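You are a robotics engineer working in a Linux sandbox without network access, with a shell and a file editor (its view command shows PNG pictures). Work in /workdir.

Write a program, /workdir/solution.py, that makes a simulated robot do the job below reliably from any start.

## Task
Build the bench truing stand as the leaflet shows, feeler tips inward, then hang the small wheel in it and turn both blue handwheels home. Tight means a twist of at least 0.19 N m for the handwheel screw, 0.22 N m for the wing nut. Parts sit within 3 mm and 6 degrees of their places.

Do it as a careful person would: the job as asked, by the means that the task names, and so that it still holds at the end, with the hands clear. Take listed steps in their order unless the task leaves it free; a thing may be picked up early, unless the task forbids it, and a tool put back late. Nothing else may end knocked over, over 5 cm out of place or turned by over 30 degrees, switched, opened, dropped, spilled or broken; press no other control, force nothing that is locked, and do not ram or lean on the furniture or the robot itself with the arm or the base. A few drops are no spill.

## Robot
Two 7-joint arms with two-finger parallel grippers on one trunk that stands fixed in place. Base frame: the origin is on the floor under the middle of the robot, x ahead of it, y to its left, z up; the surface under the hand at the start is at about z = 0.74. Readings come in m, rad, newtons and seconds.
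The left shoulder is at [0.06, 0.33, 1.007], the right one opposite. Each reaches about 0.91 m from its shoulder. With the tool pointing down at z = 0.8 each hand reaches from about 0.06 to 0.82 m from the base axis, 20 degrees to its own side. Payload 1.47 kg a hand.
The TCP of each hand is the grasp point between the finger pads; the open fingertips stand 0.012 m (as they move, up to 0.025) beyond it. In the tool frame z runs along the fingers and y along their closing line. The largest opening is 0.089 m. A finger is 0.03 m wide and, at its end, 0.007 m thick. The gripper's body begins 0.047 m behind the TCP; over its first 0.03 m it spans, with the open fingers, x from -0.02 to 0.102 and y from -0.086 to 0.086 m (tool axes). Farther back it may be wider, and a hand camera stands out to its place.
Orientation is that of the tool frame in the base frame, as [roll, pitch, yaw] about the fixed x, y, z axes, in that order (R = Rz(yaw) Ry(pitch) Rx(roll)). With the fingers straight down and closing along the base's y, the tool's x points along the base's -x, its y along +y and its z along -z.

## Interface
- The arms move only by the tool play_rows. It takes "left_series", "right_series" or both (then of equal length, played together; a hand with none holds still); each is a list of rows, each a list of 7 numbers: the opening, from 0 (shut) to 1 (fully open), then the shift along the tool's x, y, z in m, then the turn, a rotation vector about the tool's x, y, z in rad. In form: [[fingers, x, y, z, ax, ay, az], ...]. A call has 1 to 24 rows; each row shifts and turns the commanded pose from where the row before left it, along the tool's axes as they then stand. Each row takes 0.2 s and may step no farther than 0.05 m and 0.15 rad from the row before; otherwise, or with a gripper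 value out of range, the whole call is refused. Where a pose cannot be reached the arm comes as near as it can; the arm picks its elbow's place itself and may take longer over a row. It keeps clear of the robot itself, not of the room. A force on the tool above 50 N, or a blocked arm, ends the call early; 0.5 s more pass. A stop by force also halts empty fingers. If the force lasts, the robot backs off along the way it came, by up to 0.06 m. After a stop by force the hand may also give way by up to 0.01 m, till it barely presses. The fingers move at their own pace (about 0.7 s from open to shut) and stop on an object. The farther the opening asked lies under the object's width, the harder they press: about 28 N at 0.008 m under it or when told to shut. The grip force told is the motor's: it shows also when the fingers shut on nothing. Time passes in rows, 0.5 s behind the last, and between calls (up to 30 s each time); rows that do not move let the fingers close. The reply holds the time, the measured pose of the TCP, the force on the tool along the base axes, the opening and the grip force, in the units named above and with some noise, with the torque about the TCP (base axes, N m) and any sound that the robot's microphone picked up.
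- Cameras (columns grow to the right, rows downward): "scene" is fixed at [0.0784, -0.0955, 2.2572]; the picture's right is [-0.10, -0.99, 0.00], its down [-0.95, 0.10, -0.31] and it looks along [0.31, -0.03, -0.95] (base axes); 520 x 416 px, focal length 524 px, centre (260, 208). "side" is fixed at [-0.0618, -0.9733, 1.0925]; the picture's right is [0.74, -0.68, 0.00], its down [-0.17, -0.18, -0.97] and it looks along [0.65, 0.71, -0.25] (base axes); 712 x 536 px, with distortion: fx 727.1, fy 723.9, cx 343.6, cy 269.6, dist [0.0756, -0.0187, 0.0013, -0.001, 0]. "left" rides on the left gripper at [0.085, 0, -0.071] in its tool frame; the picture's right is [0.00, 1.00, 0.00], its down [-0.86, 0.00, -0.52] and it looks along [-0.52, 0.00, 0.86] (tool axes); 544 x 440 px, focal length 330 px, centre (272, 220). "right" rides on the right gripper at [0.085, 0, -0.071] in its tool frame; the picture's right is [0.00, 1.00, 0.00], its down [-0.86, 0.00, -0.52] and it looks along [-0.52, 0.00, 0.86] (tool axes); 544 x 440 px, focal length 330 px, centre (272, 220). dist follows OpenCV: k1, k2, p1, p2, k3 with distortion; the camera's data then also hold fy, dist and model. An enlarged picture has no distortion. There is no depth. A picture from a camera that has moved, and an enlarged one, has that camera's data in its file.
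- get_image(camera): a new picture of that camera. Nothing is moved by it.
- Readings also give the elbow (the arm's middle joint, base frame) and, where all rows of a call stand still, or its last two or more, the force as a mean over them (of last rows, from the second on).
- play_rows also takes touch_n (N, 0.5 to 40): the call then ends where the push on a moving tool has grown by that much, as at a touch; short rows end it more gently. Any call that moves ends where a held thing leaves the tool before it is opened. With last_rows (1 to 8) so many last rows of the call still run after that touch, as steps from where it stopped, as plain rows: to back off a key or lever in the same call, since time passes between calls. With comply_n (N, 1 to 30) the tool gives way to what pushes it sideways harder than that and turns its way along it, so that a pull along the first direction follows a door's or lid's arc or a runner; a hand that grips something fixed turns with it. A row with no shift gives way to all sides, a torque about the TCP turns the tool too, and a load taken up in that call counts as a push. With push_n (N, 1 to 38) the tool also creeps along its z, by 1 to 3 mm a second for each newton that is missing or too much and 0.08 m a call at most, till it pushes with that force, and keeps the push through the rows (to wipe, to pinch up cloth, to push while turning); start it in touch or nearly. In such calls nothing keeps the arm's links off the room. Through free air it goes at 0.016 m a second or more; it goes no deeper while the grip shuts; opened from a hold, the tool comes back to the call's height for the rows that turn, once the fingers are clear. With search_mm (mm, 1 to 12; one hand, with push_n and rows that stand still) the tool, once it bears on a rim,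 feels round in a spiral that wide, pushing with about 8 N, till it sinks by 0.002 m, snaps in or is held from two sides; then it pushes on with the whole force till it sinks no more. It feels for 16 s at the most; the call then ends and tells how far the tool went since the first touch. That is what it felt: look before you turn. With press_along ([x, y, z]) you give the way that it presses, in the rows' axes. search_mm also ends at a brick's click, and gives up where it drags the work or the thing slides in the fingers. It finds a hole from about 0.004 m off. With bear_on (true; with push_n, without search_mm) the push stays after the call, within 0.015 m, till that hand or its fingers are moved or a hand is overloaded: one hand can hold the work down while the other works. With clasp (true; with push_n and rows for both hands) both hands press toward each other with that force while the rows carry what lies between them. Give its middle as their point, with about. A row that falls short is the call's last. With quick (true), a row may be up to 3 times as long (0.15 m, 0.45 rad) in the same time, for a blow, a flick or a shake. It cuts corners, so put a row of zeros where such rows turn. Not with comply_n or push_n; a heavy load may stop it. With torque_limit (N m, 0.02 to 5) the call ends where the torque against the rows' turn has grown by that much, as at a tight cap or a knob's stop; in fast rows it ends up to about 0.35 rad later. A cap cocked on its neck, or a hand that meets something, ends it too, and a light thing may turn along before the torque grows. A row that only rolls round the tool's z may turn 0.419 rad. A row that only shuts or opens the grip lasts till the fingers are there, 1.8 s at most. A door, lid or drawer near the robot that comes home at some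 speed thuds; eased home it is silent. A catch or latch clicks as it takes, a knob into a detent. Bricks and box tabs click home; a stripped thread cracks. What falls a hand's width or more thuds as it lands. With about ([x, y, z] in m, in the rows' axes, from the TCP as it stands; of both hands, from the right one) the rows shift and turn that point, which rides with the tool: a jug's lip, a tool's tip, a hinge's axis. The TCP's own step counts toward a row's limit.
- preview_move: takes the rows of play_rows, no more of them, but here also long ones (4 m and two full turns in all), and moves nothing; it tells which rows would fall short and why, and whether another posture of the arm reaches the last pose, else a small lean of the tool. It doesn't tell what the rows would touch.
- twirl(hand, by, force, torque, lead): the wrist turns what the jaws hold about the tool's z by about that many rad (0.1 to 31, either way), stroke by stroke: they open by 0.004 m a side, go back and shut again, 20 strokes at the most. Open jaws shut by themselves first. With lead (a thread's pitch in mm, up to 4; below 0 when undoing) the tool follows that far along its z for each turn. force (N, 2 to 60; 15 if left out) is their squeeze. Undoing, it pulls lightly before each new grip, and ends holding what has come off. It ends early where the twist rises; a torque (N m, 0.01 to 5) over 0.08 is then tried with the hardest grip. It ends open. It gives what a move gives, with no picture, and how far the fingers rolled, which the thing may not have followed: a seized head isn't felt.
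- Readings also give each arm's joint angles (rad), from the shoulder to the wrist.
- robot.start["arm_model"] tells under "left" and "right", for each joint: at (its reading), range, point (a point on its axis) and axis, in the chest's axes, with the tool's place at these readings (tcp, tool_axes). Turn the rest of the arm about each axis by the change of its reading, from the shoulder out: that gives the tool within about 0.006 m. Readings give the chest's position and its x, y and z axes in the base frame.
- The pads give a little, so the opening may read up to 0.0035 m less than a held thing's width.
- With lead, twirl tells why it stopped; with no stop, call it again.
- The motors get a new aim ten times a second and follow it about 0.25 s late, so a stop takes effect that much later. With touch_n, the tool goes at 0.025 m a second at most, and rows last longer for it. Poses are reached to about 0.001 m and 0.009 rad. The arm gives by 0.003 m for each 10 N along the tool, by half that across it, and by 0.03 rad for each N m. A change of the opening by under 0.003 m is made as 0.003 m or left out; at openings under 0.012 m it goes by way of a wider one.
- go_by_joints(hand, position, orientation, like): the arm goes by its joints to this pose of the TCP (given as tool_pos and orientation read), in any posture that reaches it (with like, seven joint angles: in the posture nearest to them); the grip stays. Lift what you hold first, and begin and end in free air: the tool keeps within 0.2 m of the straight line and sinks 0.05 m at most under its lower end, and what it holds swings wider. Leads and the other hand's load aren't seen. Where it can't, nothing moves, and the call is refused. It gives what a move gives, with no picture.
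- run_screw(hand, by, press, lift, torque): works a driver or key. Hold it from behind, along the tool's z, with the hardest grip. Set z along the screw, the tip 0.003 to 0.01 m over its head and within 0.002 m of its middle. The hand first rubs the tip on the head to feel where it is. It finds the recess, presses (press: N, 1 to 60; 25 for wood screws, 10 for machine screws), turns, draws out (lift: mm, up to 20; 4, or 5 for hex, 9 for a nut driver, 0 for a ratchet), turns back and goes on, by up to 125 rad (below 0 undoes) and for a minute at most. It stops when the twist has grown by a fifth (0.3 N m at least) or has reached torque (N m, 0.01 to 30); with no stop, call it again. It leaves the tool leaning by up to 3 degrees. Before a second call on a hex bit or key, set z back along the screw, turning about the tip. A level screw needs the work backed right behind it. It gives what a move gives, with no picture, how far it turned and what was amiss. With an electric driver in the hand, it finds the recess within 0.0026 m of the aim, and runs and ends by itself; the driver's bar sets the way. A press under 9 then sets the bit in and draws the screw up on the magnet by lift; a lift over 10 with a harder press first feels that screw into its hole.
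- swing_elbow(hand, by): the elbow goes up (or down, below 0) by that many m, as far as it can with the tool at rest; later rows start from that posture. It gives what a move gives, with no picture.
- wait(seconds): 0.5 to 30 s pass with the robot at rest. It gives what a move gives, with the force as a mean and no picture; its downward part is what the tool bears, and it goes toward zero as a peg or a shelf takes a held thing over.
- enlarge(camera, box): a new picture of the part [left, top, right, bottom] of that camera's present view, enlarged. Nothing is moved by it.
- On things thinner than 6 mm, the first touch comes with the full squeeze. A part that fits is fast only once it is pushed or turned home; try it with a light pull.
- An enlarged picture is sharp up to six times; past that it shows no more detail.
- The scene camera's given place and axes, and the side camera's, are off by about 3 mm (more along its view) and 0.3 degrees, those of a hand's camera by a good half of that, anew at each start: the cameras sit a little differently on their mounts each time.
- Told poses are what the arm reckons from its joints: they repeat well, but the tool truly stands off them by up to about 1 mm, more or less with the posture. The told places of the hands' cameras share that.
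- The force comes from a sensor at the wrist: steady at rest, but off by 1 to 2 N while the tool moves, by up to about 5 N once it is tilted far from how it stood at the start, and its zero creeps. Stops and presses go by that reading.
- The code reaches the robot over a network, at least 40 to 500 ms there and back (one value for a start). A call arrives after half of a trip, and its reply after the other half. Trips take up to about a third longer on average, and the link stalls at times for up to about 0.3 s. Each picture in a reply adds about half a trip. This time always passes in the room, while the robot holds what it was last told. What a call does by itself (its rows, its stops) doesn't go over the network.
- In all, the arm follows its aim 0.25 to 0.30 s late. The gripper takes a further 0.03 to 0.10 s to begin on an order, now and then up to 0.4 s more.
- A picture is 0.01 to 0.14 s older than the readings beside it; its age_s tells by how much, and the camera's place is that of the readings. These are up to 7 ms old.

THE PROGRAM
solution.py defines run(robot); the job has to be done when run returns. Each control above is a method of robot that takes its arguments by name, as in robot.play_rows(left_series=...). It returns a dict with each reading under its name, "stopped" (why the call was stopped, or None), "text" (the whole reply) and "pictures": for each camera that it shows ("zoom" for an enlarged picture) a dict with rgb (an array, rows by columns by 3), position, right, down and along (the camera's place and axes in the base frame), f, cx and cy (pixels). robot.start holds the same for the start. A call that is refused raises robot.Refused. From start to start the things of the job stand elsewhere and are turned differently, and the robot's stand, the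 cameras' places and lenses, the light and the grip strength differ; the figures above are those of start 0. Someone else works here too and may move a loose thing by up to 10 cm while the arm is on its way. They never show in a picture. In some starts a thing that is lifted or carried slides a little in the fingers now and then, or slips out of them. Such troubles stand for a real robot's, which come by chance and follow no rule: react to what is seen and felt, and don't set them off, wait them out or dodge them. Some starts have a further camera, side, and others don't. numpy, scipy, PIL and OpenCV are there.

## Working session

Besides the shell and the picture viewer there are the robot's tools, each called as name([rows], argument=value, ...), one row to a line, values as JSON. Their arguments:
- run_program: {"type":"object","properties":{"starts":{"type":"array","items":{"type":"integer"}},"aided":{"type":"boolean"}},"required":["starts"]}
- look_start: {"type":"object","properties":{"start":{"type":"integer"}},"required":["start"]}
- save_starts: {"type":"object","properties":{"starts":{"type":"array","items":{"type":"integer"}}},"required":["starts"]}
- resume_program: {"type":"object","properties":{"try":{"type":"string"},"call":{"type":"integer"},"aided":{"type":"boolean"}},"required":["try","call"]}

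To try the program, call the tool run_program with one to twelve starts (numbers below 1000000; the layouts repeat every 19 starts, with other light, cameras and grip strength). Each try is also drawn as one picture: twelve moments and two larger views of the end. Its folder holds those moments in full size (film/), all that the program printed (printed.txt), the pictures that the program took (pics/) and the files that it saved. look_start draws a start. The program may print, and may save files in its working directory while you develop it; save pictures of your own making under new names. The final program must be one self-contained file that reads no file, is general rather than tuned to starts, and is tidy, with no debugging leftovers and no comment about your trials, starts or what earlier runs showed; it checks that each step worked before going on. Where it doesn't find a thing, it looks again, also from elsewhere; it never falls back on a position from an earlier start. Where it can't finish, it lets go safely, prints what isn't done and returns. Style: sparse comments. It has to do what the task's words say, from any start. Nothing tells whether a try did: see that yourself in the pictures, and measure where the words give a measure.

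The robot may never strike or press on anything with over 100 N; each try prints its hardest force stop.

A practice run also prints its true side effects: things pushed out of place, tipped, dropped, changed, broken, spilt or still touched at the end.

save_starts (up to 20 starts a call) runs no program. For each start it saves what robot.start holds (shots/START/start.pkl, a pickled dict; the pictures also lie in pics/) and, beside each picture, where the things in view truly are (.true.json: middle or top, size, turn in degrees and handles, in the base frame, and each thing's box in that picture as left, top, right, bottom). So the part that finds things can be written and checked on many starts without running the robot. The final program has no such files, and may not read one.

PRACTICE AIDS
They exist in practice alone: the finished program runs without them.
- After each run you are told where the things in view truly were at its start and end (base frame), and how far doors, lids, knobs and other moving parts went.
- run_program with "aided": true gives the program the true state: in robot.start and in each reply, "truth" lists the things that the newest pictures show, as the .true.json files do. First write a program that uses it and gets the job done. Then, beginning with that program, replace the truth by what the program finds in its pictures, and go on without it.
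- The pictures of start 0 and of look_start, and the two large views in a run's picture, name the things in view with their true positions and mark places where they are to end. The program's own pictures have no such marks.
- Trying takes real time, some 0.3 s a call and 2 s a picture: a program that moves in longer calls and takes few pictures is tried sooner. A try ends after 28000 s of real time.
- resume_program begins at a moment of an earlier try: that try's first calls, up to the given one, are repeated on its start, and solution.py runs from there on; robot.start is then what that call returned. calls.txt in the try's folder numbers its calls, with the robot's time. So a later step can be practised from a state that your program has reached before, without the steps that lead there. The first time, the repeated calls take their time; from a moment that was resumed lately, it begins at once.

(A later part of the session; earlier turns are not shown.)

```bash
cd /workdir; cat src/c_parts.py src/d_vision.py src/d_wfit.py
```

```text
# ---------------------------------------------------------------- the parts

class Kind:
    """A sort of thing: its shape, how it can lie, which turns leave it alike, and how it can be held."""

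    def __init__(self, name, pieces, step, ups=(Z,), stored=None, twins=(np.eye(4),), grips=(), centre=None,
                 hull=None):
        self.name, self.shape, self.twins = name, Shape(pieces, step), np.array(twins)
        self.hull = np.array([p.hull for p in self.shape.solids] if hull is None else hull)
        self.centre = self.shape.middle if centre is None else np.array(centre, float)
        self.rests = [self.resting(up) for up in ups]
        if stored:
            self.rests.insert(0, moved(self.resting(stored[0]), stored[1] * Z))
        self.grips = [g for g in grips if room(g.pose @ hand_hull(g.width)[6:], self.hull).min() > 0]

    def resting(self, up):
        """Its pose on the plane z = 0, with that direction of its own upward."""
        T = inv(frame(self.shape.middle, up, X if abs(unit(up)[0]) < 0.7 else Z))
        return moved(T, -apply(T, self.shape.corners)[:, 2].min() * Z)


class Grip:
    """The tool's pose in the frame of a thing. Only one that `mounts` it suits its place on the stand."""

    def __init__(self, at, width, cost, mounts, slack):
        self.pose, self.width, self.cost, self.mounts, self.slack = at, width, cost, mounts, slack


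def grips(point, closing, down, width, depth, pitches=(0,), leans=(0,), cost=0.0, mounts=True, slack=14.0):
    """Grips whose fingertips reach `depth` past the point."""
    out = []
    for pitch, lean, y in itertools.product(pitches, leans, (closing, -closing)):
        z = apply(turn(closing, rad(pitch)), down)
        at = frame(point, z, np.cross(y, z)) @ turn(X, rad(lean)) @ shift(0, 0, depth - tip(width))
        out.append(Grip(at, width, cost + abs(lean) / 5, mounts, slack))
    return out


def tilted(a, b, degrees):
    return a * np.cos(rad(degrees)) + b * np.sin(rad(degrees))


def spins(n):
    return [turn(Z, 2 * PI * k / n) for k in range(n)]


STUDS = ((-150, 60), (150, 60), (0, -80))
PLATE = 25.0

BASE = Kind('base', [
    box(-180, 180, 30, 90, 20, PLATE, 'green'), box(-25, 25, -100, 30, 20, PLATE, 'green'),
    box(-50, 50, -15, 15, 20, PLATE, 'green'), box(-189.5, 189.5, -109.5, 109.5, 0, 20, 'wood'),
    *(rod(4, PLATE, 44.5, 'steel', x, y, 10) for x, y in STUDS),
    *(rod(4, PLATE, 36.5, 'any', x, y, 10) for x, y in ((-105, 60), (105, 60), (0, -40)))], 8)

LEAN = shift(0, 0, 1) @ turn(Y, rad(31))
LEAFLET = Kind('leaflet', [box(0, 2, -210, 210, 0, 308, 'paper', T=LEAN)], 15,
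               hull=[LEAN @ block(-4, 90, -214, 214, 0, 312), block(60, 200, -214, 214, 0, 100)])

TRAY = Kind('tray', [
    box(-110, 110, -57.5, 57.5, 0, 10, 'wood'),
    *(rod(11, 10, 28, 'wood', -88.5, y, 8, drawn=False) for y in (-28, 28)),
    *(rod(3.5, 10, 21, 'wood', x, y, 6, drawn=False) for x in (-24.5, 30.5, 85.5) for y in (-28, 28))], 8)

CRADLE = Kind('cradle', [box(-30, 62, -30, 30, 0, 4, 'wood'), box(10, 57, -21, 21, 4, 36, 'wood')], 8)

CHOCK = Kind('chock', [box(-76, 76, -51, 51, 0, 10, 'wood'), box(-70, 70, -27, 27, 10, 43, 'wood')], 8)

UPRIGHT = Kind('upright', [
    box(-88, 22, -20, 20, 0, 5.7, 'green'), box(-73.6, -68.5, -12.9, 12.9, 5.7, 137.5, 'green'),
    prism(circle(14.4, 6, 0, 150), -80, -62.4, 'green', ALONG_X), box(-103, -97.2, -17.8, 17.8, 118, 145.4, 'green'),
    box(-102.9, -73.6, -12.7, 12.7, 112, 118, 'green'),
    *(box(-103, -97.2, s * 4.6, s * 17.8, 145.4, 151.8, 'green') for s in (1, -1)),
    *(box(-103, -97.2, s * 4.6, s * 17.8, 151.8, 165.7, 'green', upper=oblong(-99.3, -97.1, s * 14, s * 18))
      for s in (1, -1)),
    *(mark(circle(4.55, 12, x), 5.7, 'green') for x in (0, -45)),
    mark(circle(7.1, 16, 0, 150), -62.4, 'green', ALONG_X)], 4,
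    ups=(Z, Y, -Y, tilted(X, Z, 7), tilted(-X, -Z, 27)), centre=(-62, 0, 75),
    grips=grips((-82.7, 0, 145), X, -Z, 40.6, 17, (0, -15, 15, -30, 30, -45, 45, -60, 60))
    + grips((-71, 0, 85), Y, -Z, 25.8, 10, (-110, -90, -70, -55, 55, 70, 90, 110), cost=1, mounts=False))

BAR = Kind('gauge bar', [
    box(-13.9, 13.9, -16, 68, 0, 5.2, 'black'), box(-45.9, 45.9, 68, 91.6, 0, 5.2, 'black'),
    *(box(x - 9.6, x + 9.6, 70.4, 89.6, 5.2, 21.3, 'black') for x in (-35, 35)),
    *(mark(circle(7.6, 4, x, 80, PI / 4), 21.3, 'black') for x in (-35, 35)),
    *(mark(circle(4.65, 12, 0, y), 5.2, 'black') for y in (0, 40))], 3,
    ups=(Z, tilted(-Z, Y, 10)), centre=(0, 58, 5),
    grips=grips((0, 45, 5), X, -Z, 27.8, 4.2)
    + sum((grips((x, 80, 15), X, -Z, 19.2, 5, (0, -15, 15, -30, 30), cost=1) for x in (-35, 35)), []))

WASHER = Kind('washer', [rod(11.9, 0, 2, 'steel', n=28), mark(circle(5, 16), 2, 'steel')], 2, stored=(Z, 18),
              twins=spins(24),
              grips=grips((0, 0, 1), Y, -Z, 24, 4, (0, 12), slack=12)
              + grips((0, 0, 1), Y, -Z, 24, 0.4, cost=2, slack=8))

WING = np.array([(7, 2.5), (12, 4.2), (19.8, 14.1), (18.9, 20.7), (13.1, 21.65), (6.1, 11)])
NUT = Kind('wing nut', [
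    rod(7.8, 0, 11, 'brass'), mark(circle(4.7, 12), 0, 'brass', facing=-1), mark(circle(4.7, 12), 11, 'brass'),
    *(prism(WING * (s, 1), -1.57, 1.57, 'brass', ALONG_Y) for s in (1, -1))], 1.5,
    ups=(Y, tilted(Y, X, 15), tilted(Y, -X, 15), Z, tilted(Y, -Z, 32), -Z), twins=spins(2), centre=(0, 0, 8),
    grips=grips((0, 0, 17), Y, -Z, 3.1, 5, slack=11)
    + grips((0, 0, 20), X, -Y, 39.6, 6.8, leans=(0, -5, 5), mounts=False, slack=12)
    + grips((0, 0, 17), X, -Y, 39.6, 4.2, (-10, 10), mounts=False, slack=12))

FEELER = Kind('feeler', [
    box(-4.8, 4.8, -4.8, 4.8, 0, 69.6, 'red'), rod(3, 4.8, 14, 'steel', 0, 61, 10, T=ALONG_X),
    rod(3, 14, 18.5, 'steel', 0, 61, 10, T=ALONG_X, taper=0.3)], 2.5,
    ups=(Z, Y, -Y, X, tilted(-X, Z, 12)), centre=(0, 0, 35),
    grips=grips((0, 0, 60), Y, -Z, 10, 10, (0, -15, 15, -25, 25, -35, 35, -50, 50))
    + grips((0, 0, 40), X, -Z, 10, 4, (-90, 90), cost=1, mounts=False))

LOBES = circle(1, 42) * (26.4 + 1.58 * np.cos(np.arange(42) * PI / 3))[:, None]
SCREW = Kind('handwheel', [
    prism(LOBES, -7, 7, 'blue', smooth=True), rod(8.9, 7, 9.2, 'blue', n=12), rod(6.6, 9.2, 47.5, 'any', n=16),
    rod(6.33, 47.5, 62, 'any', n=16), mark(circle(20, 24), -7, 'blue', facing=-1)], 3,
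    ups=(tilted(X, -Z, 20), Z), stored=(X, 5.7), twins=spins(14), centre=(0, 0, 18),
    grips=grips((0, 0, 0), Y, Z, 54, 8, (0, -25, 25, -35, 35, -50, 50, -70, 70, -90, 90)))

WHEEL = Kind('wheel', [
    *hoop(101.8, 107, 12.7, 'black'), *hoop(98.7, 102.5, 7.8, 'black'), rod(11, -26, 26, 'any', n=12),
    *(rod(14.5, z, z + 8.6, 'any', n=12) for z in (26, -34.6)), rod(7.5, -45.3, 45.3, 'any', n=8),
    rod(3.8, -57.7, 57.7, 'any', n=8)], 8,
    ups=(tilted(Z, X, 24),), stored=(X, 10.5), twins=[a @ b for a in spins(18) for b in (np.eye(4), turn(X, PI))],
    hull=[*(T @ block(-104, 104, -28, 28, -13, 13) for T in spins(12)[:6]), block(-21, 21, -21, 21, -35, 35),
          block(-8, 8, -8, 8, -58, 58)],
    grips=grips((102, 0, 0), Z, -X, 25.4, 13, (0, -20, 20, -40, 40)))

# ---------------------------------------------------------------- pictures

class View:
    """A picture with its camera. `blocks` lists what of the robot stands in it."""

    def __init__(self, picture, camera, white, blocks=()):
        self.pose = camera
        self.f, self.centre = float(picture['f']), np.array([picture['cx'], picture['cy']], float)
        self.image = cv2.GaussianBlur(np.asarray(picture['rgb'], np.float32), (0, 0), 0.6) / np.float32(white)
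        self.size = np.array(self.image.shape[1::-1])
        self.blocks = list(blocks)
        self.maps = {}

    @property
    def eye(self):
        return self.pose[:3, 3]

    def project(self, P):
        Q = (np.asarray(P, float) - self.eye) @ self.pose[:3, :3]
        return self.centre + self.f * Q[..., :2] / np.maximum(Q[..., 2:], 1.0)

    def scale(self, p):
        return self.f / max(np.dot(p - self.eye, self.pose[:3, 2]), 20.0)

    def on_plane(self, uv, z):
        uv = np.asarray(uv, float)
        ray = np.concatenate([(uv - self.centre) / self.f, np.ones(uv.shape[:-1] + (1,))], -1) @ self.pose[:3, :3].T
        return self.eye + ray * (z - self.eye[2]) / np.minimum(ray[..., 2:], -1e-3)

    def inside(self, uv, margin=0):
        return np.all((uv >= margin) & (uv <= self.size - margin), axis=-1)

    def shows(self, p, margin=0):
        return np.dot(p - self.eye, self.pose[:3, 2]) > 40 and self.inside(self.project(p), margin * self.scale(p))

    def likeness(self, colour):
        if colour not in self.maps:
            self.maps[colour] = colour_map(self.image, colour)
        return self.maps[colour]


def camera_of(picture):
    axes = np.column_stack([picture['right'], picture['down'], picture['along']])
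    return pose(1000 * np.asarray(picture['position']), Rotation.from_matrix(axes).as_matrix())


def sample(image, uv):
    uv = (uv - 0.5).astype(np.float32)
    return cv2.remap(image, uv[..., 0], uv[..., 1], cv2.INTER_LINEAR, borderMode=cv2.BORDER_REPLICATE)


def ramp(x, a, b):
    return np.clip((x - a) / (b - a), 0, 1)


def colour_map(image, colour):
    """How much each pixel looks like that material, from 0 to 1; the bench's grey is about 128."""
    r, g, b = np.log(np.moveaxis(image, 2, 0) + 6)
    if colour == 'green':
        return ramp(g - r, 0.06, 0.18) * ramp(g - b, -0.05, 0.05)
    if colour == 'red':
        return ramp(r - g, 0.6, 0.9) * ramp(g - b, 0.5, 0.3)
    if colour == 'blue':
        return ramp(b - r, 0.25, 0.45) * ramp(b - g, 0.0, 0.1)
    if colour == 'brass':
        return ramp((g - b) - (r - g), 0.3, 0.55) * ramp(r - g, 0.0, 0.1)
    if colour == 'wood':
        return ramp(r - b, 0.2, 0.4) * ramp(r - g, 0.6, 0.45) * ramp(r - g, 0.05, 0.12)
    if colour == 'black':
        return ramp(np.maximum(np.maximum(r, g), b), 4.65, 4.25)
    if colour == 'paper':
        return ramp(g, 4.95, 5.2) * ramp(r - b, 0.4, 0.25)
    if colour == 'steel':
        return ramp(np.abs(r - b), 0.4, 0.2) * ramp(g - r, 0.18, 0.06) * ramp(g, 3.9, 4.3)
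    return np.ones_like(g)


def white_of(pictures):
    """The colour of the grey bench in these pictures, over 128."""
    pixels = np.vstack([cv2.blur(np.asarray(p['rgb'], np.float32), (5, 5))[::4, ::4].reshape(-1, 3) for p in pictures])
    r, g, b = np.log(pixels.T + 1)
    grey = (pixels.max(1) > 55) & (pixels.max(1) < 235) & (np.abs(g - (r + b) / 2) < 0.07) & (b - r < 0.35)
    if grey.sum() < 200:
        return np.ones(3)
    grey &= r - b <= np.percentile((r - b)[grey], 45)
    return np.median(pixels[grey], 0) / 128


def visible_edges(shape, T, view, others=()):
    """Those edge points that the view shows: their numbers, and whether each lies on the outline."""
    eye = apply(inv(T), view.eye)
    ray = eye - shape.points
    ray /= np.linalg.norm(ray, axis=1)[:, None]
    f1, f2 = np.sum(ray * shape.n1, 1), np.sum(ray * shape.n2, 1)
    outline = f1 * f2 < 0
    crease = (np.minimum(f1, f2) > 0.1) & ~shape.smooth
    i = np.flatnonzero(outline | crease)
    i = i[view.inside(view.project(apply(T, shape.points[i])), 3)]
    out = shape.n1[i] + shape.n2[i]
    lifted = shape.points[i] + 0.5 * ray[i] + 0.15 * out / np.linalg.norm(out, axis=1)[:, None]
    shown = ~shape.hides(eye, lifted)
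    i, lifted = i[shown], lifted[shown]
    for other, at in [*others, *view.blocks]:
        shown = ~other.hides(apply(inv(at), view.eye), apply(inv(at) @ T, lifted))
        i, lifted = i[shown], lifted[shown]
    return i, outline[i]


def match_edges(shape, T, view, i, outline, reach):
    """Looks across each edge for its picture: gives points, normals, offsets in pixels, strengths."""
    P = apply(T, shape.points[i])
    uv = view.project(P)
    along = view.project(P + 0.1 * shape.tangents[i] @ T[:3, :3].T) - uv
    stretch = np.linalg.norm(along, axis=1) + 1e-9
    along /= stretch[:, None]
    normal = along[:, ::-1] * (1, -1)
    outward = view.project(P + 0.1 * (shape.n1[i] + shape.n2[i]) @ T[:3, :3].T) - uv
    normal *= np.where(np.sum(normal * outward, 1) < 0, -1, 1)[:, None]
    scale = view.scale(P.mean(0))
    sigma = max(reach * scale, 1.0)
    pitch = max(0.5, sigma / 6)
    k = int(2.2 * sigma / pitch) + 6
    steps = np.arange(-k, k + 1) * pitch
    line = uv[:, None] + steps[None, :, None] * normal[:, None]
    profile = sum(sample(view.image, line + s * along[:, None]) for s in (-1.5, 0, 1.5)) / 3
    w = max(1, int(round(1 / pitch)))
    change = np.zeros(profile.shape[:2], np.float32)
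    a, b = profile[:, 2 * w:], profile[:, :-2 * w]
    change[:, w:-w] = np.linalg.norm(a - b, axis=2) / (np.linalg.norm(a + b, axis=2) / 2 + 60)
    own = np.empty_like(change)
    for colour in set(shape.colours[i]):
        rows = shape.colours[i] == colour
        own[rows] = sample(view.likeness(colour), line[rows])
    far = max(1, int(round(2 / pitch)))
    within, without = np.roll(own, far, 1), np.roll(own, -far, 1)
    fits = np.where(outline[:, None], (0.15 + 0.85 * within) * (1 - 0.6 * without),
                    0.05 + 0.35 * np.maximum(within, without))
    strength = change ** 2 / (change ** 2 + 0.05 ** 2) * fits * view.inside(line, 1)
    peak = (change >= np.roll(change, 1, 1)) & (change > np.roll(change, -1, 1))
    peak[:, :far + 1] = peak[:, -far - 1:] = False
    best = np.argmax(peak * strength * np.sqrt(change) * np.exp(-0.5 * (steps / sigma) ** 2), 1)
    best = np.clip(best, 1, len(steps) - 2)
    rows = np.arange(len(i))
    lo, mid, hi = change[rows, best - 1], change[rows, best], change[rows, best + 1]
    offset = steps[best] + pitch * np.clip(0.5 * (lo - hi) / np.minimum(lo - 2 * mid + hi, -1e-6), -1, 1)
    weight = shape.weights[i] * np.minimum(1, stretch / (0.1 * scale))
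    return P, normal, offset, (peak * strength)[rows, best], weight

def fit(parts, T, views, spread, others=(), reaches=(3, 2, 1.3, 0.9, 0.6), axes=None):
    """Moves the parts, as one body at T, till their edges lie on those of the pictures.

    `spread` tells how far it may plausibly shift along and turn about the axes of the pose `axes`.
    Gives the pose and the share of its outline that the pictures bear out.
    """
    axes = pose(apply(T @ parts[0][1], parts[0][0].middle)) if axes is None else axes
    origin, R = axes[:3, 3], axes[:3, :3]
    trust, gone, seen, support = 1 / np.square(spread), np.zeros(6), {}, 0.0
    for turn_number, reach in enumerate(reaches):
        H, b, found, total = np.diag(trust), -trust * gone, 0.0, 8.0
        for (v, view), (k, (shape, offset)) in itertools.product(enumerate(views), enumerate(parts)):
            if turn_number % 3 == 0:
                rest = [(s, T @ at) for s, at in parts[:k] + parts[k + 1:]]
                seen[v, k] = visible_edges(shape, T @ offset, view, [*others, *rest])
            i, outline = seen[v, k]
            if len(i) < 4:
                continue
            P, normal, miss, strength, weight = match_edges(shape, T @ offset, view, i, outline, reach)
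            scale = view.scale(P.mean(0))
            Q = (P - view.eye) @ view.pose[:3, :3]
            slope = view.f / Q[:, 2:] * np.c_[normal, -np.sum(normal * Q[:, :2], 1) / Q[:, 2]] @ view.pose[:3, :3].T
            J = np.c_[slope @ R, np.cross(P - origin, slope) @ R]
            sure = strength * weight / (1 + (miss / max(0.6 * reach * scale, 0.6)) ** 2) ** 2
            sure /= 4 * max(0.5, 0.12 * scale) ** 2
            H, b = H + J.T @ (J * sure[:, None]), b + J.T @ (sure * miss)
            found += np.sum((strength * weight * outline)[np.abs(miss) < max(1.2, 0.6 * scale)])
            total += np.sum(weight * outline)
        step = np.linalg.solve(H, b)
        T = moved(turned(T, R @ step[3:], origin), R @ step[:3])
        origin, gone, support = origin + R @ step[:3], gone + step, found / total
    return T, support


def alone(kind):
    return [(kind.shape, np.eye(4))]


def silhouette(shape, T, project, size, colour=None):
    mask = np.zeros(size[::-1], np.uint8)
    for piece in shape.solids:
        if colour in (None, piece.colour):
            corners = np.clip(16 * (project(apply(T, piece.corners)) - 0.5), -1e5, 1e5).astype(np.int32)
            cv2.fillConvexPoly(mask, cv2.convexHull(corners), 1, shift=4)
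    return mask


def open_part(view, others):
    """1 where the picture shows neither the fingers nor any of the other things."""
    mask = np.zeros(view.image.shape[:2], np.uint8)
    for shape, T in [*view.blocks, *others]:
        mask |= silhouette(shape, T, view.project, view.size)
    return 1 - cv2.dilate(mask, np.ones((3, 3), np.uint8))


def blobs(kind, view, others, z):
    """Places at height z where the picture has a patch of this kind's colour."""
    mask = (view.likeness(kind.shape.colour) * open_part(view, others) > 0.5).astype(np.uint8)
    _, _, stats, middles = cv2.connectedComponentsWithStats(cv2.morphologyEx(mask, cv2.MORPH_CLOSE, np.ones((3, 3))))
    places = view.on_plane(middles[1:] + 0.5, z)
    shares = [area / (view.scale(p) * kind.shape.radius) ** 2 for area, p in zip(stats[1:, 4], places)]
    return [p for p, share in zip(places, shares) if 0.04 < share < 5]


def sweep(kind, view, seed, rests, span, others=(), yaws=None, keep=3):
    """Tries each rest at each yaw within `span` of the seed, on a level plane laid into the picture."""
    shape = kind.shape
    cell = float(np.clip(shape.radius / 22, 0.7, 5))
    height = seed[2] + apply(rests[0], shape.solids[0].corners)[:, 2].mean()
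    margin = int(1.6 * shape.radius / cell) + 4
    reach = int(span / cell) + 1
    grid = seed[:2] + cell * np.stack(np.meshgrid(*[np.arange(-margin - reach, margin + reach + 1)] * 2), 2)
    P = np.dstack([grid, np.full(grid.shape[:2], height)])
    uv = view.project(P)
    valid = view.inside(uv, 2) * sample(open_part(view, others).astype(np.float32), uv)
    blur = max(0.4 * cell * view.scale(seed), 0.3)
    flat = np.log(sample(cv2.GaussianBlur(view.image, (0, 0), blur), uv) + 25)
    slope = cv2.Sobel(flat, cv2.CV_32F, 1, 0) + 1j * cv2.Sobel(flat, cv2.CV_32F, 0, 1)
    grain = np.sum(slope ** 2, 2) / (np.sum(np.abs(slope) ** 2, 2) + 0.15)
    like = sample(cv2.GaussianBlur(view.likeness(shape.colour), (0, 0), blur), uv)
    field = (np.dstack([grain.real, grain.imag, like - 0.3]) * valid[..., None]).astype(np.float32)
    side = 2 * margin + 1

    def project(Q):
        return (view.on_plane(view.project(Q), height)[:, :2] - seed[:2]) / cell + margin + 0.5

    if yaws is None:
        period = 2 * PI / len(kind.twins) if len(kind.twins) == 2 else 2 * PI
        yaws = np.arange(0, period, max(rad(6), 4.5 * cell / shape.radius))
    found = []
    for number, rest in enumerate(rests):
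        for yaw in yaws if len(kind.twins) < 3 or abs(rest[2, 2]) < 0.99 else (0,):
            T = level(*seed, yaw) @ rest
            mask = silhouette(shape, T, project, (side, side), shape.colour).astype(np.float32)
            soft = cv2.GaussianBlur(mask, (0, 0), 1.0)
            rim = cv2.Sobel(soft, cv2.CV_32F, 1, 0) + 1j * cv2.Sobel(soft, cv2.CV_32F, 0, 1)
            rim = rim ** 2 / (np.abs(rim) + 1e-3) / (np.abs(rim).sum() + 1)
            halo = cv2.dilate(mask, np.ones((7, 7))) - mask
            fill = mask / (mask.sum() + 1) - 0.7 * halo / (halo.sum() + 1)
            template = np.dstack([rim.real, rim.imag, fill]).astype(np.float32)
            response = cv2.matchTemplate(field, template, cv2.TM_CCORR)
            for _ in range(keep if len(kind.twins) > 2 else 1):
                _, score, _, at = cv2.minMaxLoc(response)
                found.append((score - 0.01 * number, moved(T, cell * np.r_[np.array(at) - reach, 0])))
                cv2.circle(response, at, int(shape.radius / cell), -1, -1)
    best = []
    for score, T in sorted(found, key=lambda c: -c[0]):
        if all(apart(T, U)[0] > 0.5 * shape.radius or apart(T, U)[1] > 0.5 for _, U in best):
            best.append((score, T))
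            if len(best) == keep:
                break
    return best
```

```bash
cd /workdir; cat src/e_chain.py src/f_arm.py src/g_bench.py
```

```text
# ---------------------------------------------------------------- kinematics

class Chain:
    """One arm's kinematics, for many poses at once."""

    def __init__(self, model, chest):
        self.at, self.limits = np.array(model['at']), np.array(model['range'])
        self.axes = np.array(model['axis']) @ chest[:3, :3].T
        self.points = apply(chest, 1000 * np.array(model['point']))
        self.tool = chest @ pose(1000 * np.array(model['tcp']), np.array(model['tool_axes']).T)
        self.shoulder = self.points[1]
        K = np.cross(np.eye(3), self.axes[:, None])
        self.skew = K, K @ K

    def forward(self, Q):
        T, axes, points = np.tile(np.eye(4), (len(Q), 1, 1)), [], []
        R, p = T[:, :3, :3], T[:, :3, 3]
        for j, a in enumerate((Q - self.at).T[..., None, None]):
            axes.append(R @ self.axes[j])
            points.append(R @ self.points[j] + p)
            R = R @ (np.eye(3) + np.sin(a) * self.skew[0][j] + (1 - np.cos(a)) * self.skew[1][j])
            p = points[-1] - R @ self.points[j]
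        T[:, :3, :3], T[:, :3, 3] = R, p
        return T @ self.tool, np.stack(axes, 1), np.stack(points, 1)

    def solve(self, tools):
        """Joints with the elbow up, the strain of that posture (infinite out of reach), and the joints' places."""
        p, z = tools[:, :3, 3], tools[:, :3, 2]
        out = p - 247 * z - self.shoulder
        spread = np.hypot(out[:, 0], out[:, 1])
        far = np.clip(np.hypot(spread - 70, out[:, 2]), 150, 640)
        Q, todo = np.zeros((len(p), 7)), np.arange(len(p))
        Q[:, 0] = np.arctan2(out[:, 1], out[:, 0]) * self.axes[0, 2]
        Q[:, 1] = np.arctan2(spread - 70, out[:, 2]) - np.arccos((far ** 2 - 34400) / (596 * far)) - 0.18
        Q[:, 3] = 3.54 - np.arccos((212000 - far ** 2) / 209200)
        Q[:, 5] = PI - Q[:, 1] - Q[:, 3]
        stiffness = np.diag([1, 1, 8, 1, 1, 1]) * 0.002
        for _ in range(20):
            T, axes, points = self.forward(Q[todo])
            error = np.c_[(p[todo] - T[:, :3, 3]) / 300, z[todo] - T[:, :3, 2]]
            J = np.concatenate([np.cross(axes, T[:, None, :3, 3] - points) / 300,
                                np.cross(axes, T[:, None, :3, 2])], 2)[:, :6]
            step = np.linalg.solve(J @ J.transpose(0, 2, 1) + stiffness, J @ error[..., None])[..., 0]
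            Q[todo, :6] += step / np.maximum(1, np.abs(step).max(1, keepdims=True) / 0.4)
            Q[:, 3] = np.maximum(Q[:, 3], 0.5)
            todo = todo[np.abs(error).max(1) > 0.001]
            if not len(todo):
                break
        T, axes, points = self.forward(Q)
        x0, x1 = T[:, :3, 0], tools[:, :3, 0]
        Q[:, 6] = np.arctan2(np.sum(np.cross(x0, x1) * axes[:, 6], 1), np.sum(x0 * x1, 1))
        spare = np.minimum(Q - self.limits[:, 0], self.limits[:, 1] - Q)
        spare[:, 3] = np.minimum(spare[:, 3], Q[:, 3] - 0.5)
        spare = spare[:, :6].min(1)
        strain = ramp(spare, 0.5, 0.1) + 0.5 * ramp(np.abs(Q[:, 5]), 0.5, 0.1) + ramp(np.abs(Q[:, 4]), 1.9, 2.6)
        strain[spare < 0.1] = strain[todo] = np.inf
        return Q, strain, points

    def swivel(self, q):
        """How far the elbow leans out of the upright plane through shoulder and wrist."""
        points = self.forward(q[None])[2][0] - self.shoulder
        return angle(np.cross(points[5], Z), np.cross(points[5], points[3]))


def glide(A, B, shares, laps=0):
    """Poses on the straight way from A to B; the roll about the tool's z takes so many extra laps."""
    tip = np.cross(A[:3, 2], B[:3, 2])
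    tip = unit(tip) * angle(A[:3, 2], B[:3, 2])
    roll = rotvec((turn(tip) @ A)[:3, :3].T @ B[:3, :3])[2] + 2 * PI * laps
    s = np.asarray(shares, float)[:, None]
    T = np.tile(np.eye(4), (len(s), 1, 1))
    T[:, :3, :3] = (Rotation.from_rotvec(s * tip) * Rotation.from_matrix(A[:3, :3])
                    * Rotation.from_rotvec(s * roll * Z)).as_matrix()
    T[:, :3, 3] = A[:3, 3] + s * (B[:3, 3] - A[:3, 3])
    return T
# ---------------------------------------------------------------- the arms

def link_hull(points):
    """Boxes round the forearm and the wrist."""
    a, b = points[:, [3, 5]], points[:, [5, 6]]
    z = (b - a) / np.linalg.norm(b - a, axis=2, keepdims=True)
    x = np.cross(z, Z) + 1e-6
    x /= np.linalg.norm(x, axis=2, keepdims=True)
    hull = np.tile(np.eye(4), (len(points), 2, 1, 1))
    hull[:, :, :3] = np.stack([70 * x, 50 * np.cross(z, x), (b - a) / 2 + 40 * z, (a + b) / 2], 3)
    return hull


def aimed(eye, target, up):
    """The tool pose whose camera stands at `eye` and looks at `target`."""
    along = np.asarray(target, float) - eye
    return frame(eye, along, np.cross(along, up)) @ inv(MOUNT)


class Arm:
    def __init__(self, robot, side, readings):
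        self.robot, self.side, self.readings = robot, side, readings
        chest = pose(1000 * np.array(readings['chest position']), np.array(readings['chest axes']).T)
        self.chain = Chain(readings['arm_model'][side], chest)
        self.lens, self.bias = robot.start['pictures'][side], np.zeros(3)
        self.bias = (camera_of(self.lens) - self.pose @ MOUNT)[:3, 3]
        self.aim, self.opening = self.pose, self.gap
        self.mount, self.white = MOUNT, np.ones(3)
        self.held = self.grip = None

    def read(self, name):
        return np.array(self.readings[f'{self.side}_{name}'], float)

    @property
    def pose(self):
        R = Rotation.from_euler('xyz', self.read('orientation')).as_matrix()
        return pose(1000 * self.read('tool_pos') + self.bias, R)

    @property
    def gap(self):
        return 1000 * float(self.read('finger_gap'))

    @property
    def hull(self):
        points = self.chain.forward(self.read('joint angles')[None])[2]
        return np.concatenate([self.pose @ hand_hull(self.gap), link_hull(points)[0]])

    def call(self, name, **arguments):
        try:
            reply = getattr(self.robot, name)(**arguments)
        except self.robot.Refused as refusal:
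            raise Trouble(f'the robot refused a move ({refusal})')
        self.readings.update(reply)
        return reply

    def rows(self, path, gaps):
        steps = [inv(a) @ b for a, b in zip([self.aim, *path], path)]
        return [[float(np.clip(g / WIDEST, 0, 1)), *(s[:3, 3] / 1000).tolist(), *rotvec(s).tolist()]
                for s, g in zip(steps, gaps)]

    def play(self, path, gap=None, **options):
        """One row for each pose; gives the reason if the arm stopped early."""
        gaps = np.broadcast_to(self.opening if gap is None else gap, len(path))
        for i in range(0, len(path), 24):
            part = path[i:i + 24]
            stopped = self.call('play_rows', **{self.side + '_series': self.rows(part, gaps[i:])}, **options)['stopped']
            self.opening = float(gaps[i + len(part) - 1])
            off, twist = apart(part[-1], self.pose)
            self.aim = self.pose if stopped or 'push_n' in options or off > 6 or twist > 0.05 else part[-1]
            if stopped:
                return stopped
        return None

    def line(self, goal, pace=30.0, spin=0.14, start=None):
        start = self.aim if start is None else start
        off, twist = apart(start, goal)
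        n = int(max(off / pace, 1.05 * twist / spin)) + 1
        return list(glide(start, goal, np.arange(1, n + 1) / n))

    def move(self, goal, pace=30.0, gap=None):
        self.follow(self.line(goal, pace), gap)

    def follow(self, path, gap=None):
        stopped = self.play(path, gap)
        if stopped or apart(self.pose, path[-1])[0] > 6:
            raise Trouble(f'the {self.side} arm did not arrive ({stopped})')

    def set_gap(self, gap):
        self.play([self.aim], gap)

    def settle(self, goal, within=0.4):
        """Goes to the goal and takes out what the joints lag behind."""
        for _ in range(3):
            off, twist = apart(self.pose, goal)
            if off < within and twist < 0.006:
                break
            self.aim = self.pose
            self.move(goal, 10)

    def clearance(self, tools, gap, fixed, load=(), points=None):
        """The room left round the hand and what it carries, for each tool pose."""
        hull = np.concatenate([hand_hull(gap), load]) if len(load) else hand_hull(gap)
        moving = tools[:, None] @ hull
        if points is not None:
            moving = np.concatenate([moving, link_hull(points)], 1)
        return room(moving, fixed).min(1)

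    def reaches(self, path):
        few = [path[i] for i in np.unique(np.linspace(0, len(path) - 1, 12).round().astype(int))]
        rows = self.rows(few, [self.opening] * len(few))
        try:
            return 'fall short' not in self.robot.preview_move(**{self.side + '_series': rows})['text']
        except self.robot.Refused:
            return False

    def ways(self, goal):
        """Lists of poses to pass on the way to the goal, the plainest first."""
        A, B = self.aim, goal
        yield [A, B]
        top = max(A[2, 3], B[2, 3])
        for pull, rise in sorted(itertools.product((0, 70, 140, 220), (0, 40, 80, 130, 180, 240, 300)),
                                 key=lambda c: 1.5 * c[0] + c[1]):
            a, b = (moved(T, (top + rise - T[2, 3]) * Z) for T in (A, B))
            ends = [moved(T, pull * unit((self.chain.shoulder - T[:3, 3]) * (1, 1, 0))) for T in (a, b)]
            yield [A, a, b, B] if not pull else [A, a, ends[1], B]
            if pull:
                yield [A, ends[0], b, B]
                yield [A, *ends, B]
                yield [A, a, moved(b, -pull * X), moved(B, -pull * X), B]

    def route(self, goal, fixed, gap, load):
        ends = np.array([self.aim, goal])
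        given = self.clearance(ends, gap, fixed, load) - 1.0
        Q = self.chain.solve(ends)[0]
        roll = self.read('joint angles')[6]
        for wanted in (20.0, 8.0):
            for way in self.ways(goal):
                way = [T for T, before in zip(way, [None, *way]) if before is None or sum(apart(T, before)) > 1e-3]
                for laps in (0, 1, -1):
                    legs = []
                    for A, B in zip(way, way[1:]):
                        off, twist = apart(A, B)
                        extra = laps * (twist > 1e-3)
                        n = int(max(off / 8, (twist + 2 * PI * abs(extra)) / 0.07)) + 1
                        legs.append(glide(A, B, np.arange(1, n + 1) / n, extra))
                    path = np.concatenate(legs)
                    Q, strain, points = self.chain.solve(path)
                    if abs(np.unwrap([roll, *Q[:, 6]])[-1] - Q[-1, 6]) > 1:
                        continue
                    far = np.linalg.norm(path[:, None, :3, 3] - ends[:, :3, 3], axis=2)
                    need = np.minimum(wanted, (given + 0.15 * np.maximum(far - 25, 0)).min(1))
                    if np.isfinite(strain[far[:, 0] > 40]).all():
                        free = self.clearance(path, gap, fixed, load, points)
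                        if (free >= need).all():
                            yield path, free, np.cumsum([len(leg) for leg in legs]) - 1
                    break

    def travel(self, goal, fixed, gap=None):
        """Goes round the fixed boxes to the goal, slower where they are near."""
        if max(apart(self.aim, goal)) < 0.01:
            return
        gap = self.opening if gap is None else gap
        load = self.grip @ self.held.kind.hull if self.held else ()
        if self.chain.swivel(self.read('joint angles')) > 0.35:
            self.call('swing_elbow', hand=self.side, by=0.3)
        for path, free, corners in itertools.islice(self.route(goal, fixed, max(gap, self.gap), load), 6):
            pace = np.clip(12 + free, 14, 36 if self.held else 46)
            rows, last = [], self.aim
            for i, T in enumerate(path[:-1]):
                off, twist = apart(last, path[i + 1])
                if off > pace[i] or twist > 0.148 or i in corners:
                    rows.append(T)
                    last = T
            rows.append(goal)
            if self.reaches(rows):
                return self.follow(rows, gap)
        raise Trouble(f'the {self.side} arm finds no free way')

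    def picture(self):
        return self.robot.get_image(camera=self.side)['pictures'][self.side]

    def view(self, picture, gap):
        tool = camera_of(picture) @ inv(MOUNT)
        view = View(picture, tool @ self.mount, self.white, [(s, tool @ at) for s, at in fingers(gap, FINGER_ROOM)])
        view.tool = tool
        return view

    def look(self, point=None, span=0.0):
        """A picture; with a point, enlarged so that it shows about `span` round it."""
        if point is None:
            return self.view(self.picture(), self.gap)
        q, lens = apply(inv(self.pose @ self.mount), point), self.lens
        size, scale = np.array(lens['rgb'].shape[1::-1]), lens['f'] / max(q[2], 1)
        half = size / 2 * np.clip(span * scale / size[1], 1 / 6, 1)
        middle = np.clip((lens['cx'], lens['cy']) + scale * q[:2], half, size - half)
        part = np.r_[middle - half, middle + half].round().astype(int).tolist()
        return self.view(self.robot.enlarge(camera=self.side, box=part)['pictures']['zoom'], self.gap)

    def calibrate(self, pictures, gap):
        """Takes the camera's colour cast from the bench, and its seat from where it sees the fingers."""
        self.white = white_of(pictures)
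        views = [View(p, MOUNT, self.white) for p in pictures]
        T, support = fit(fingers(gap), np.eye(4), views, (1, 1, 1.5, 0.003, 0.003, 0.003), axes=MOUNT,
                         reaches=(2.5, 1.6, 1, 0.6, 0.4, 0.3, 0.3))
        if support > 0.3:
            self.mount = inv(T) @ MOUNT
# ---------------------------------------------------------------- what is on the bench

class Thing:
    def __init__(self, kind, T):
        self.kind, self.pose, self.seat = kind, T, None

    @property
    def centre(self):
        return apply(self.pose, self.kind.centre)

    @property
    def middle(self):
        return apply(self.pose, self.kind.shape.middle)


class Bench:
    """The things that have been seen, and how they are found in pictures."""

    def __init__(self):
        self.things = []

    def all(self, kind):
        return [t for t in self.things if t.kind is kind]

    def shapes(self, *but):
        return [(t.kind.shape, t.pose) for t in self.things if t not in but]

    def hull(self, *but):
        """Boxes round the things, the bench top, and the unseen space behind the farthest thing."""
        boxes = [t.pose @ t.kind.hull for t in self.things if t not in but]
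        back = max([t.middle[0] + max(60, 0.3 * t.kind.shape.radius) for t in self.things] + [730])
        back = max([back] + [t.middle[0] + 110 for t in self.all(LEAFLET)])
        return np.concatenate([*boxes, [block(150, 1500, -1500, 1500, 0, TABLE), block(back, 1500, -1500, 1500, 0, 2500)]])

    def ground(self, p, *but):
        """The height of the highest level face under a point."""
        boxes = self.hull(*but)
        tops = boxes[:, 2, 3] + np.abs(boxes[:, 2, :3]).sum(1)
        local = np.linalg.solve(boxes[:, :3, :3], (np.c_[np.tile(p[:2], (len(boxes), 1)), boxes[:, 2, 3]]
                                                   - boxes[:, :3, 3])[..., None])[..., 0]
        wide = np.linalg.norm(boxes[:, :2, :3], axis=1)
        under = (np.abs(local).max(1) < 1) & (tops < p[2]) & (np.sort(wide, 1)[:, 1] > 8)
        return tops[under].max(initial=TABLE)

    def rested(self, kind, T, *but):
        """The rest that is nearest to this pose, if one is near."""
        middle, best = apply(T, kind.shape.middle), (1.0, None)
        low = apply(T, kind.shape.corners)[:, 2].min()
        for rest, twin in itertools.product(kind.rests, kind.twins):
            up = (T @ twin)[:3, :3] @ rest[2, :3]
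            U = turned(T, unit(np.cross(up, Z)) * angle(up, Z), middle)
            for floor in (TABLE, self.ground(np.r_[middle[:2], low + 5], *but)):
                rise = floor + apply(rest, kind.shape.middle)[2] - middle[2]
                misfit = np.hypot(angle(up, Z) / 0.2, rise / 6)
                if misfit < best[0]:
                    best = misfit, moved(U, rise * Z)
        return best[1]

    def refine(self, kind, T, views, *but, loose=1.0, reaches=(4, 2.5, 1.5, 1, 0.7)):
        """Fits a guess to the pictures, lying flat on its support if they allow that."""
        middle, others = apply(T, kind.shape.middle), self.shapes(*but)
        views = [v for v in views if v.shows(middle, -0.6 * kind.shape.radius)]
        tilt = loose * min(0.2, 4 / kind.shape.radius)
        T, support = fit(alone(kind), T, views, (10, 10, 5 * loose, tilt, tilt, 0.3), others, reaches)
        U = self.rested(kind, T, *but)
        if U is not None:
            U, firm = fit(alone(kind), U, views, (5, 5, 0.1, 0.002, 0.002, 0.2), others, (1.5, 1, 0.7))
            if firm > support - 0.08:
                return U, firm
        return T, support

    def search(self, kind, views, *but, count=1, seeds=None, span=None, rests=None, yaws=None, least=0.4):
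        """Poses at which the pictures show things of this kind, apart from the known ones; the clearest first."""
        others, rests, radius = self.shapes(*but), rests or kind.rests, kind.shape.radius
        height = apply(rests[0], kind.shape.solids[0].corners)[:, 2].mean()
        guesses = []
        for view in views:
            for seed in blobs(kind, view, others, TABLE + height) if seeds is None else seeds:
                if 150 < seed[0] < 950 and abs(seed[1]) < 800 and view.shows(seed, -(span or 0)):
                    seed = np.r_[seed[:2], self.ground(np.r_[seed[:2], TABLE + 35], *but) if kind.grips else TABLE]
                    guesses += sweep(kind, view, seed, rests, span or 0.7 * radius + 6, others, yaws, count + 1)
        found = []
        for _, T in sorted(guesses, key=lambda c: -c[0])[:6 + 6 * count]:
            if any(apart(T, U)[0] < 0.3 * radius and support > 0.6 for support, U in found):
                continue
            first = max(4, radius / 15)
            T, support = self.refine(kind, T, views, *but, reaches=(first, first / 1.7, first / 2.7, 1.2, 0.8))
            found.append((support, T))
        best = []
        for support, T in sorted(found, key=lambda c: -c[0]):
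            middle = apply(T, kind.shape.middle)
            if support > least and all(norm(apply(U, kind.shape.middle) - middle) > 0.9 * radius for U in best):
                best.append(T)
                self.log.append((kind.name, round(support, 2)))
        return best[:count]

    log = []

    def add(self, kind, count, views, **how):
        missing = count - len(self.all(kind))
        if missing > 0:
            self.things += [Thing(kind, T) for T in self.search(kind, views, count=missing, **how)]

    def take_stock(self, views):
        self.add(BASE, 1, views)
        for base in self.all(BASE):
            self.add(LEAFLET, 1, views, seeds=[base.middle + (210, y, 0) for y in (-40, 40)], span=70,
                     yaws=rad(np.arange(-12, 13, 3)), least=0.25)
        for kind, count in ((UPRIGHT, 2), (WHEEL, 1), (SCREW, 2), (FEELER, 2)):
            self.add(kind, count, views, rests=kind.rests[:1])
        self.add(TRAY, 1, views, seeds=[t.middle + (90, 0, 0) for t in self.all(FEELER)[:1]], span=70)
        self.add(BAR, 1, views, rests=BAR.rests[:1])
        self.add(NUT, 3, views, rests=NUT.rests[:4])
        self.add(WASHER, 3, views, seeds=[t.middle for t in self.all(TRAY)], span=120, rests=[shift(0, 0, 8)])
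```

```bash
cd /workdir; cat dev/lib.py dev/rec.py dev/x2.py dev/t_stock.py build.py mont.py; ls runs runs/007_start0 start0 start0/pics; python3 show_truth.py 0 1
```

```text
import sys,glob,pickle,json,time
sys.path.insert(0,'/workdir'); sys.path.insert(0,'/workdir/dev')
for f in sorted(glob.glob('/workdir/src/[a-z]_*.py')): exec(compile(open(f).read(),f,'exec'))
from mont import mont
np.set_printoptions(precision=2,suppress=True,linewidth=170)
def tool_of(rd,h): return pose(1000*np.array(rd[h+'_tool_pos']),Rotation.from_euler('xyz',rd[h+'_orientation']).as_matrix())
def load_shots(run):
    run=glob.glob(f'/workdir/runs/{run}*')[0]
    S=pickle.load(open(run+'/shots.pkl','rb'))
    fs=[f for f in sorted(glob.glob(run+'/pics/*.png'),key=lambda f:int(f.split('/')[-1].split('_')[0])) if not f.split('/')[-1].startswith('000_')]
    fs=fs[len(fs)-len(S):] if len(fs)>=len(S) else fs
    for s,f in zip(S,fs): s['pic']['rgb']=cv2.imread(f)[:,:,::-1].copy(); s['file']=f
    return S
def view_of(s,mount=MOUNT,white=(1,1,1)):
    T=camera_of(s['pic'])@inv(MOUNT); gap=1000*s['rd'][s['cam']+'_finger_gap']
    v=View(s['pic'],T@mount,white,[(sh,T@at) for sh,at in fingers(gap,FINGER_ROOM)]); v.tool=T; v.gap=gap; return v
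def overlay(view,items,others=(),k=1,gamma=0.8):
    im=(255*np.clip(view.image/255,0,1)**gamma).astype(np.uint8)[:,:,::-1]
    im=cv2.resize(im,None,fx=k,fy=k,interpolation=cv2.INTER_CUBIC)
    for sh,T in items:
        i,o=visible_edges(sh,T,view,[x for x in list(items)+list(others) if x[1] is not T])
        for (u,v),oo in zip(view.project(apply(T,sh.points[i])),o):
            cv2.circle(im,(int((u*k-.5)*8),int((v*k-.5)*8)),7,(255,0,255) if oo else (255,255,0),-1,cv2.LINE_AA,3)
    return im

def calibrated(S,n=6):
    cal={}
    for h in('left','right'):
        ss=[s for s in S[:n] if s['cam']==h]; w=white_of([s['pic'] for s in ss]); gap=1000*ss[0]['rd'][h+'_finger_gap']
        T,sup=fit(fingers(gap),np.eye(4),[View(s['pic'],MOUNT,w) for s in ss],(1,1,1.5,.003,.003,.003),axes=MOUNT,reaches=(2.5,1.6,1,.6,.4,.3,.3))
        cal[h]=(inv(T)@MOUNT,w)
    return cal
def truth_of(start):
    from show_truth import truth
    return truth(start%19)
import pickle,time,os,sys
np.set_printoptions(precision=2,suppress=True,linewidth=170)
class Rec:
    """records the readings at each picture"""
    def __init__(s,robot):
        s.robot=robot; s.start=robot.start; s.Refused=robot.Refused; s.n=0; s.rd={k:v for k,v in robot.start.items() if k!='pictures'}; s.shots=[]; s.real={}; s.truth=robot.start.get('truth')
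    def __getattr__(s,name):
        f=getattr(s.robot,name)
        def g(**k):
            t=time.time(); r=f(**k); s.n+=1
            a=s.real.setdefault(name,[0,0]); a[0]+=1; a[1]+=round(time.time()-t,2)
            s.rd.update({a:b for a,b in r.items() if a!='pictures'})
            if name in('get_image','enlarge'):
                p=list(r['pictures'].values())[0]
                s.shots.append(dict(n=s.n,cam=k['camera'],rd={a:b for a,b in s.rd.items() if a!='arm_model'},pic={a:b for a,b in p.items() if a!='rgb'}))
                pickle.dump(s.shots,open('shots.pkl','wb'))
            return r
        return g
def run(robot):
    robot=Rec(robot); t0=time.time()
    rd=dict(robot.start); rd['lenses']=rd['pictures']
    L,R=Arm(robot,'left',rd),Arm(robot,'right',rd)
    unknown=np.array([block(150,1200,-1200,1200,0,970),block(560,1200,-1200,1200,0,1020),block(720,1200,-1200,1200,0,2000)])
    def go(a,T,g=None):
        o=R if a is L else L
        t=time.time(); a.travel(T,np.concatenate([unknown,o.hull]),g); print(a.side,(a.pose-T)[:3,3],round(apart(a.pose,T)[1],4),a.read('joint angles'),round(time.time()-t,1))
    def view(a,eye,tg,g=None,zs=()):
        go(a,aimed(np.array(eye,float),tg,np.array(eye)-a.chain.shoulder),g); a.look()
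        for p,s in zs: a.look(np.array(p,float),s)
    view(R,(400,-500,1200),(450,-470,740),60)
    view(L,(470,40,1200),(530,0,740),60)
    view(L,(500,260,1200),(560,260,740),60)
    view(L,(400,450,1200),(470,420,740),60)
    view(R,(540,-400,1200),(620,-380,740),60)
    view(R,(470,-170,1200),(540,-200,740),60)
    print(robot.real,time.time()-t0,t0)
exec(open('/workdir/dev/lib.py').read())
NAMES={'base':'stand base','upright':'stand upright','gauge bar':'gauge bar','washer':'stud washer','wing nut':'wing nut','feeler':'rim feeler','handwheel':'handwheel screw','wheel':'small spoked wheel','leaflet':'leaflet','tray':'wing nut board'}
ims=[]
for run in sys.argv[1:]:
    S=load_shots(run); cal=calibrated(S); V=[view_of(s,*cal[s['cam']]) for s in S[:6]]
    B=Bench(); Bench.log=[]; t=time.time(); B.take_stock(V); tr=truth_of(int(run.split('start')[1]))
    print(run,'%.1fs'%(time.time()-t),' '.join('%s:%.2f'%(n[:5],s) for n,s in B.log))
    o=[]
    for t in B.things:
        c=[1000*np.array(x['centre']) for x in tr if x['name']==NAMES.get(t.kind.name)]
        if c: d=t.middle-min(c,key=lambda p:norm(p-t.middle)); o.append('%s(%.0f %.0f %.0f)'%(t.kind.name[:5],*d))
    print('   ',' '.join(o))
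    ims=[overlay(v,B.shapes()) for v in V]
mont(ims,'/tmp/m.png',cols=3,scale=.85)
import sys,glob
parts=[open(f).read().strip('\n') for f in sorted(glob.glob('/workdir/src/[a-z]_*.py'))]
for extra in sys.argv[1:]: parts.append(open(extra).read().strip('\n'))
open('/workdir/solution.py','w').write('\n\n\n'.join(parts)+'\n')
import cv2,sys,numpy as np,os
def mont(files,out,cols=3,rot=False,scale=1.0,label=True):
    ims=[]
    for f in files:
        i=cv2.imread(f) if isinstance(f,str) else f
        if rot: i=i[::-1,::-1].copy()
        if scale!=1: i=cv2.resize(i,None,fx=scale,fy=scale,interpolation=cv2.INTER_CUBIC if scale>1 else cv2.INTER_AREA)
        i=i.copy()
        if label and isinstance(f,str): cv2.putText(i,os.path.basename(f)[:-4],(3,14),0,0.45,(0,255,255),1)
        ims.append(i)
    h=max(i.shape[0] for i in ims); w=max(i.shape[1] for i in ims)
    rows=-(-len(ims)//cols); o=np.zeros((rows*h,min(cols,len(ims))*w,3),np.uint8)
    for k,i in enumerate(ims): o[k//cols*h:k//cols*h+i.shape[0],k%cols*w:k%cols*w+i.shape[1]]=i
    cv2.imwrite(out,o)
if __name__=='__main__':
    a=sys.argv[1:]; kw={}
    while '=' in a[0]:
        k,v=a.pop(0).split('='); kw[k]=eval(v)
    mont(a,kw.pop('out','/tmp/m.png'),**kw)
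runs:
002_start0
003_start0
004_start0
005_start0
006_start0
007_start0
007_start1
007_start2
007_start3

runs/007_start0:
calls.txt
film
film.png
pics
printed.txt
shots.pkl
solution.py

start0:
pics

start0/pics:
000_left.json
000_left.png
000_right.json
000_right.png
000_scene.json
000_scene.png
000_side.json
000_side.png
=== start 0 [0.4626, -0.0167, 1.0891] [0.4065, -0.4963, 1.0313] True
bar(433 -578 152); screw(448 -412 -169)(532 197 -15); feeler(541 -523 0)(541 -467 0); cradle(448 -418 -87); wheel(720 303 157); base(550 -122 -86); upright(650 -384 -11)(713 159 -5); nut(556 -398 99)(674 -585 49)(777 -415 -34)
=== start 1 [0.3768, 0.1065, 1.0861] [0.3803, -0.2634, 1.1231] True
bar(286 -393 171); screw(294 349 -18)(305 -211 -161); leaflet(597 90 -90); feeler(396 -371 -3)(399 -315 -3); wheel(516 465 175); base(369 45 -91); upright(430 -244 3)(482 346 -3); nut(603 -419 50)(640 -356 138)(651 -202 145)
```

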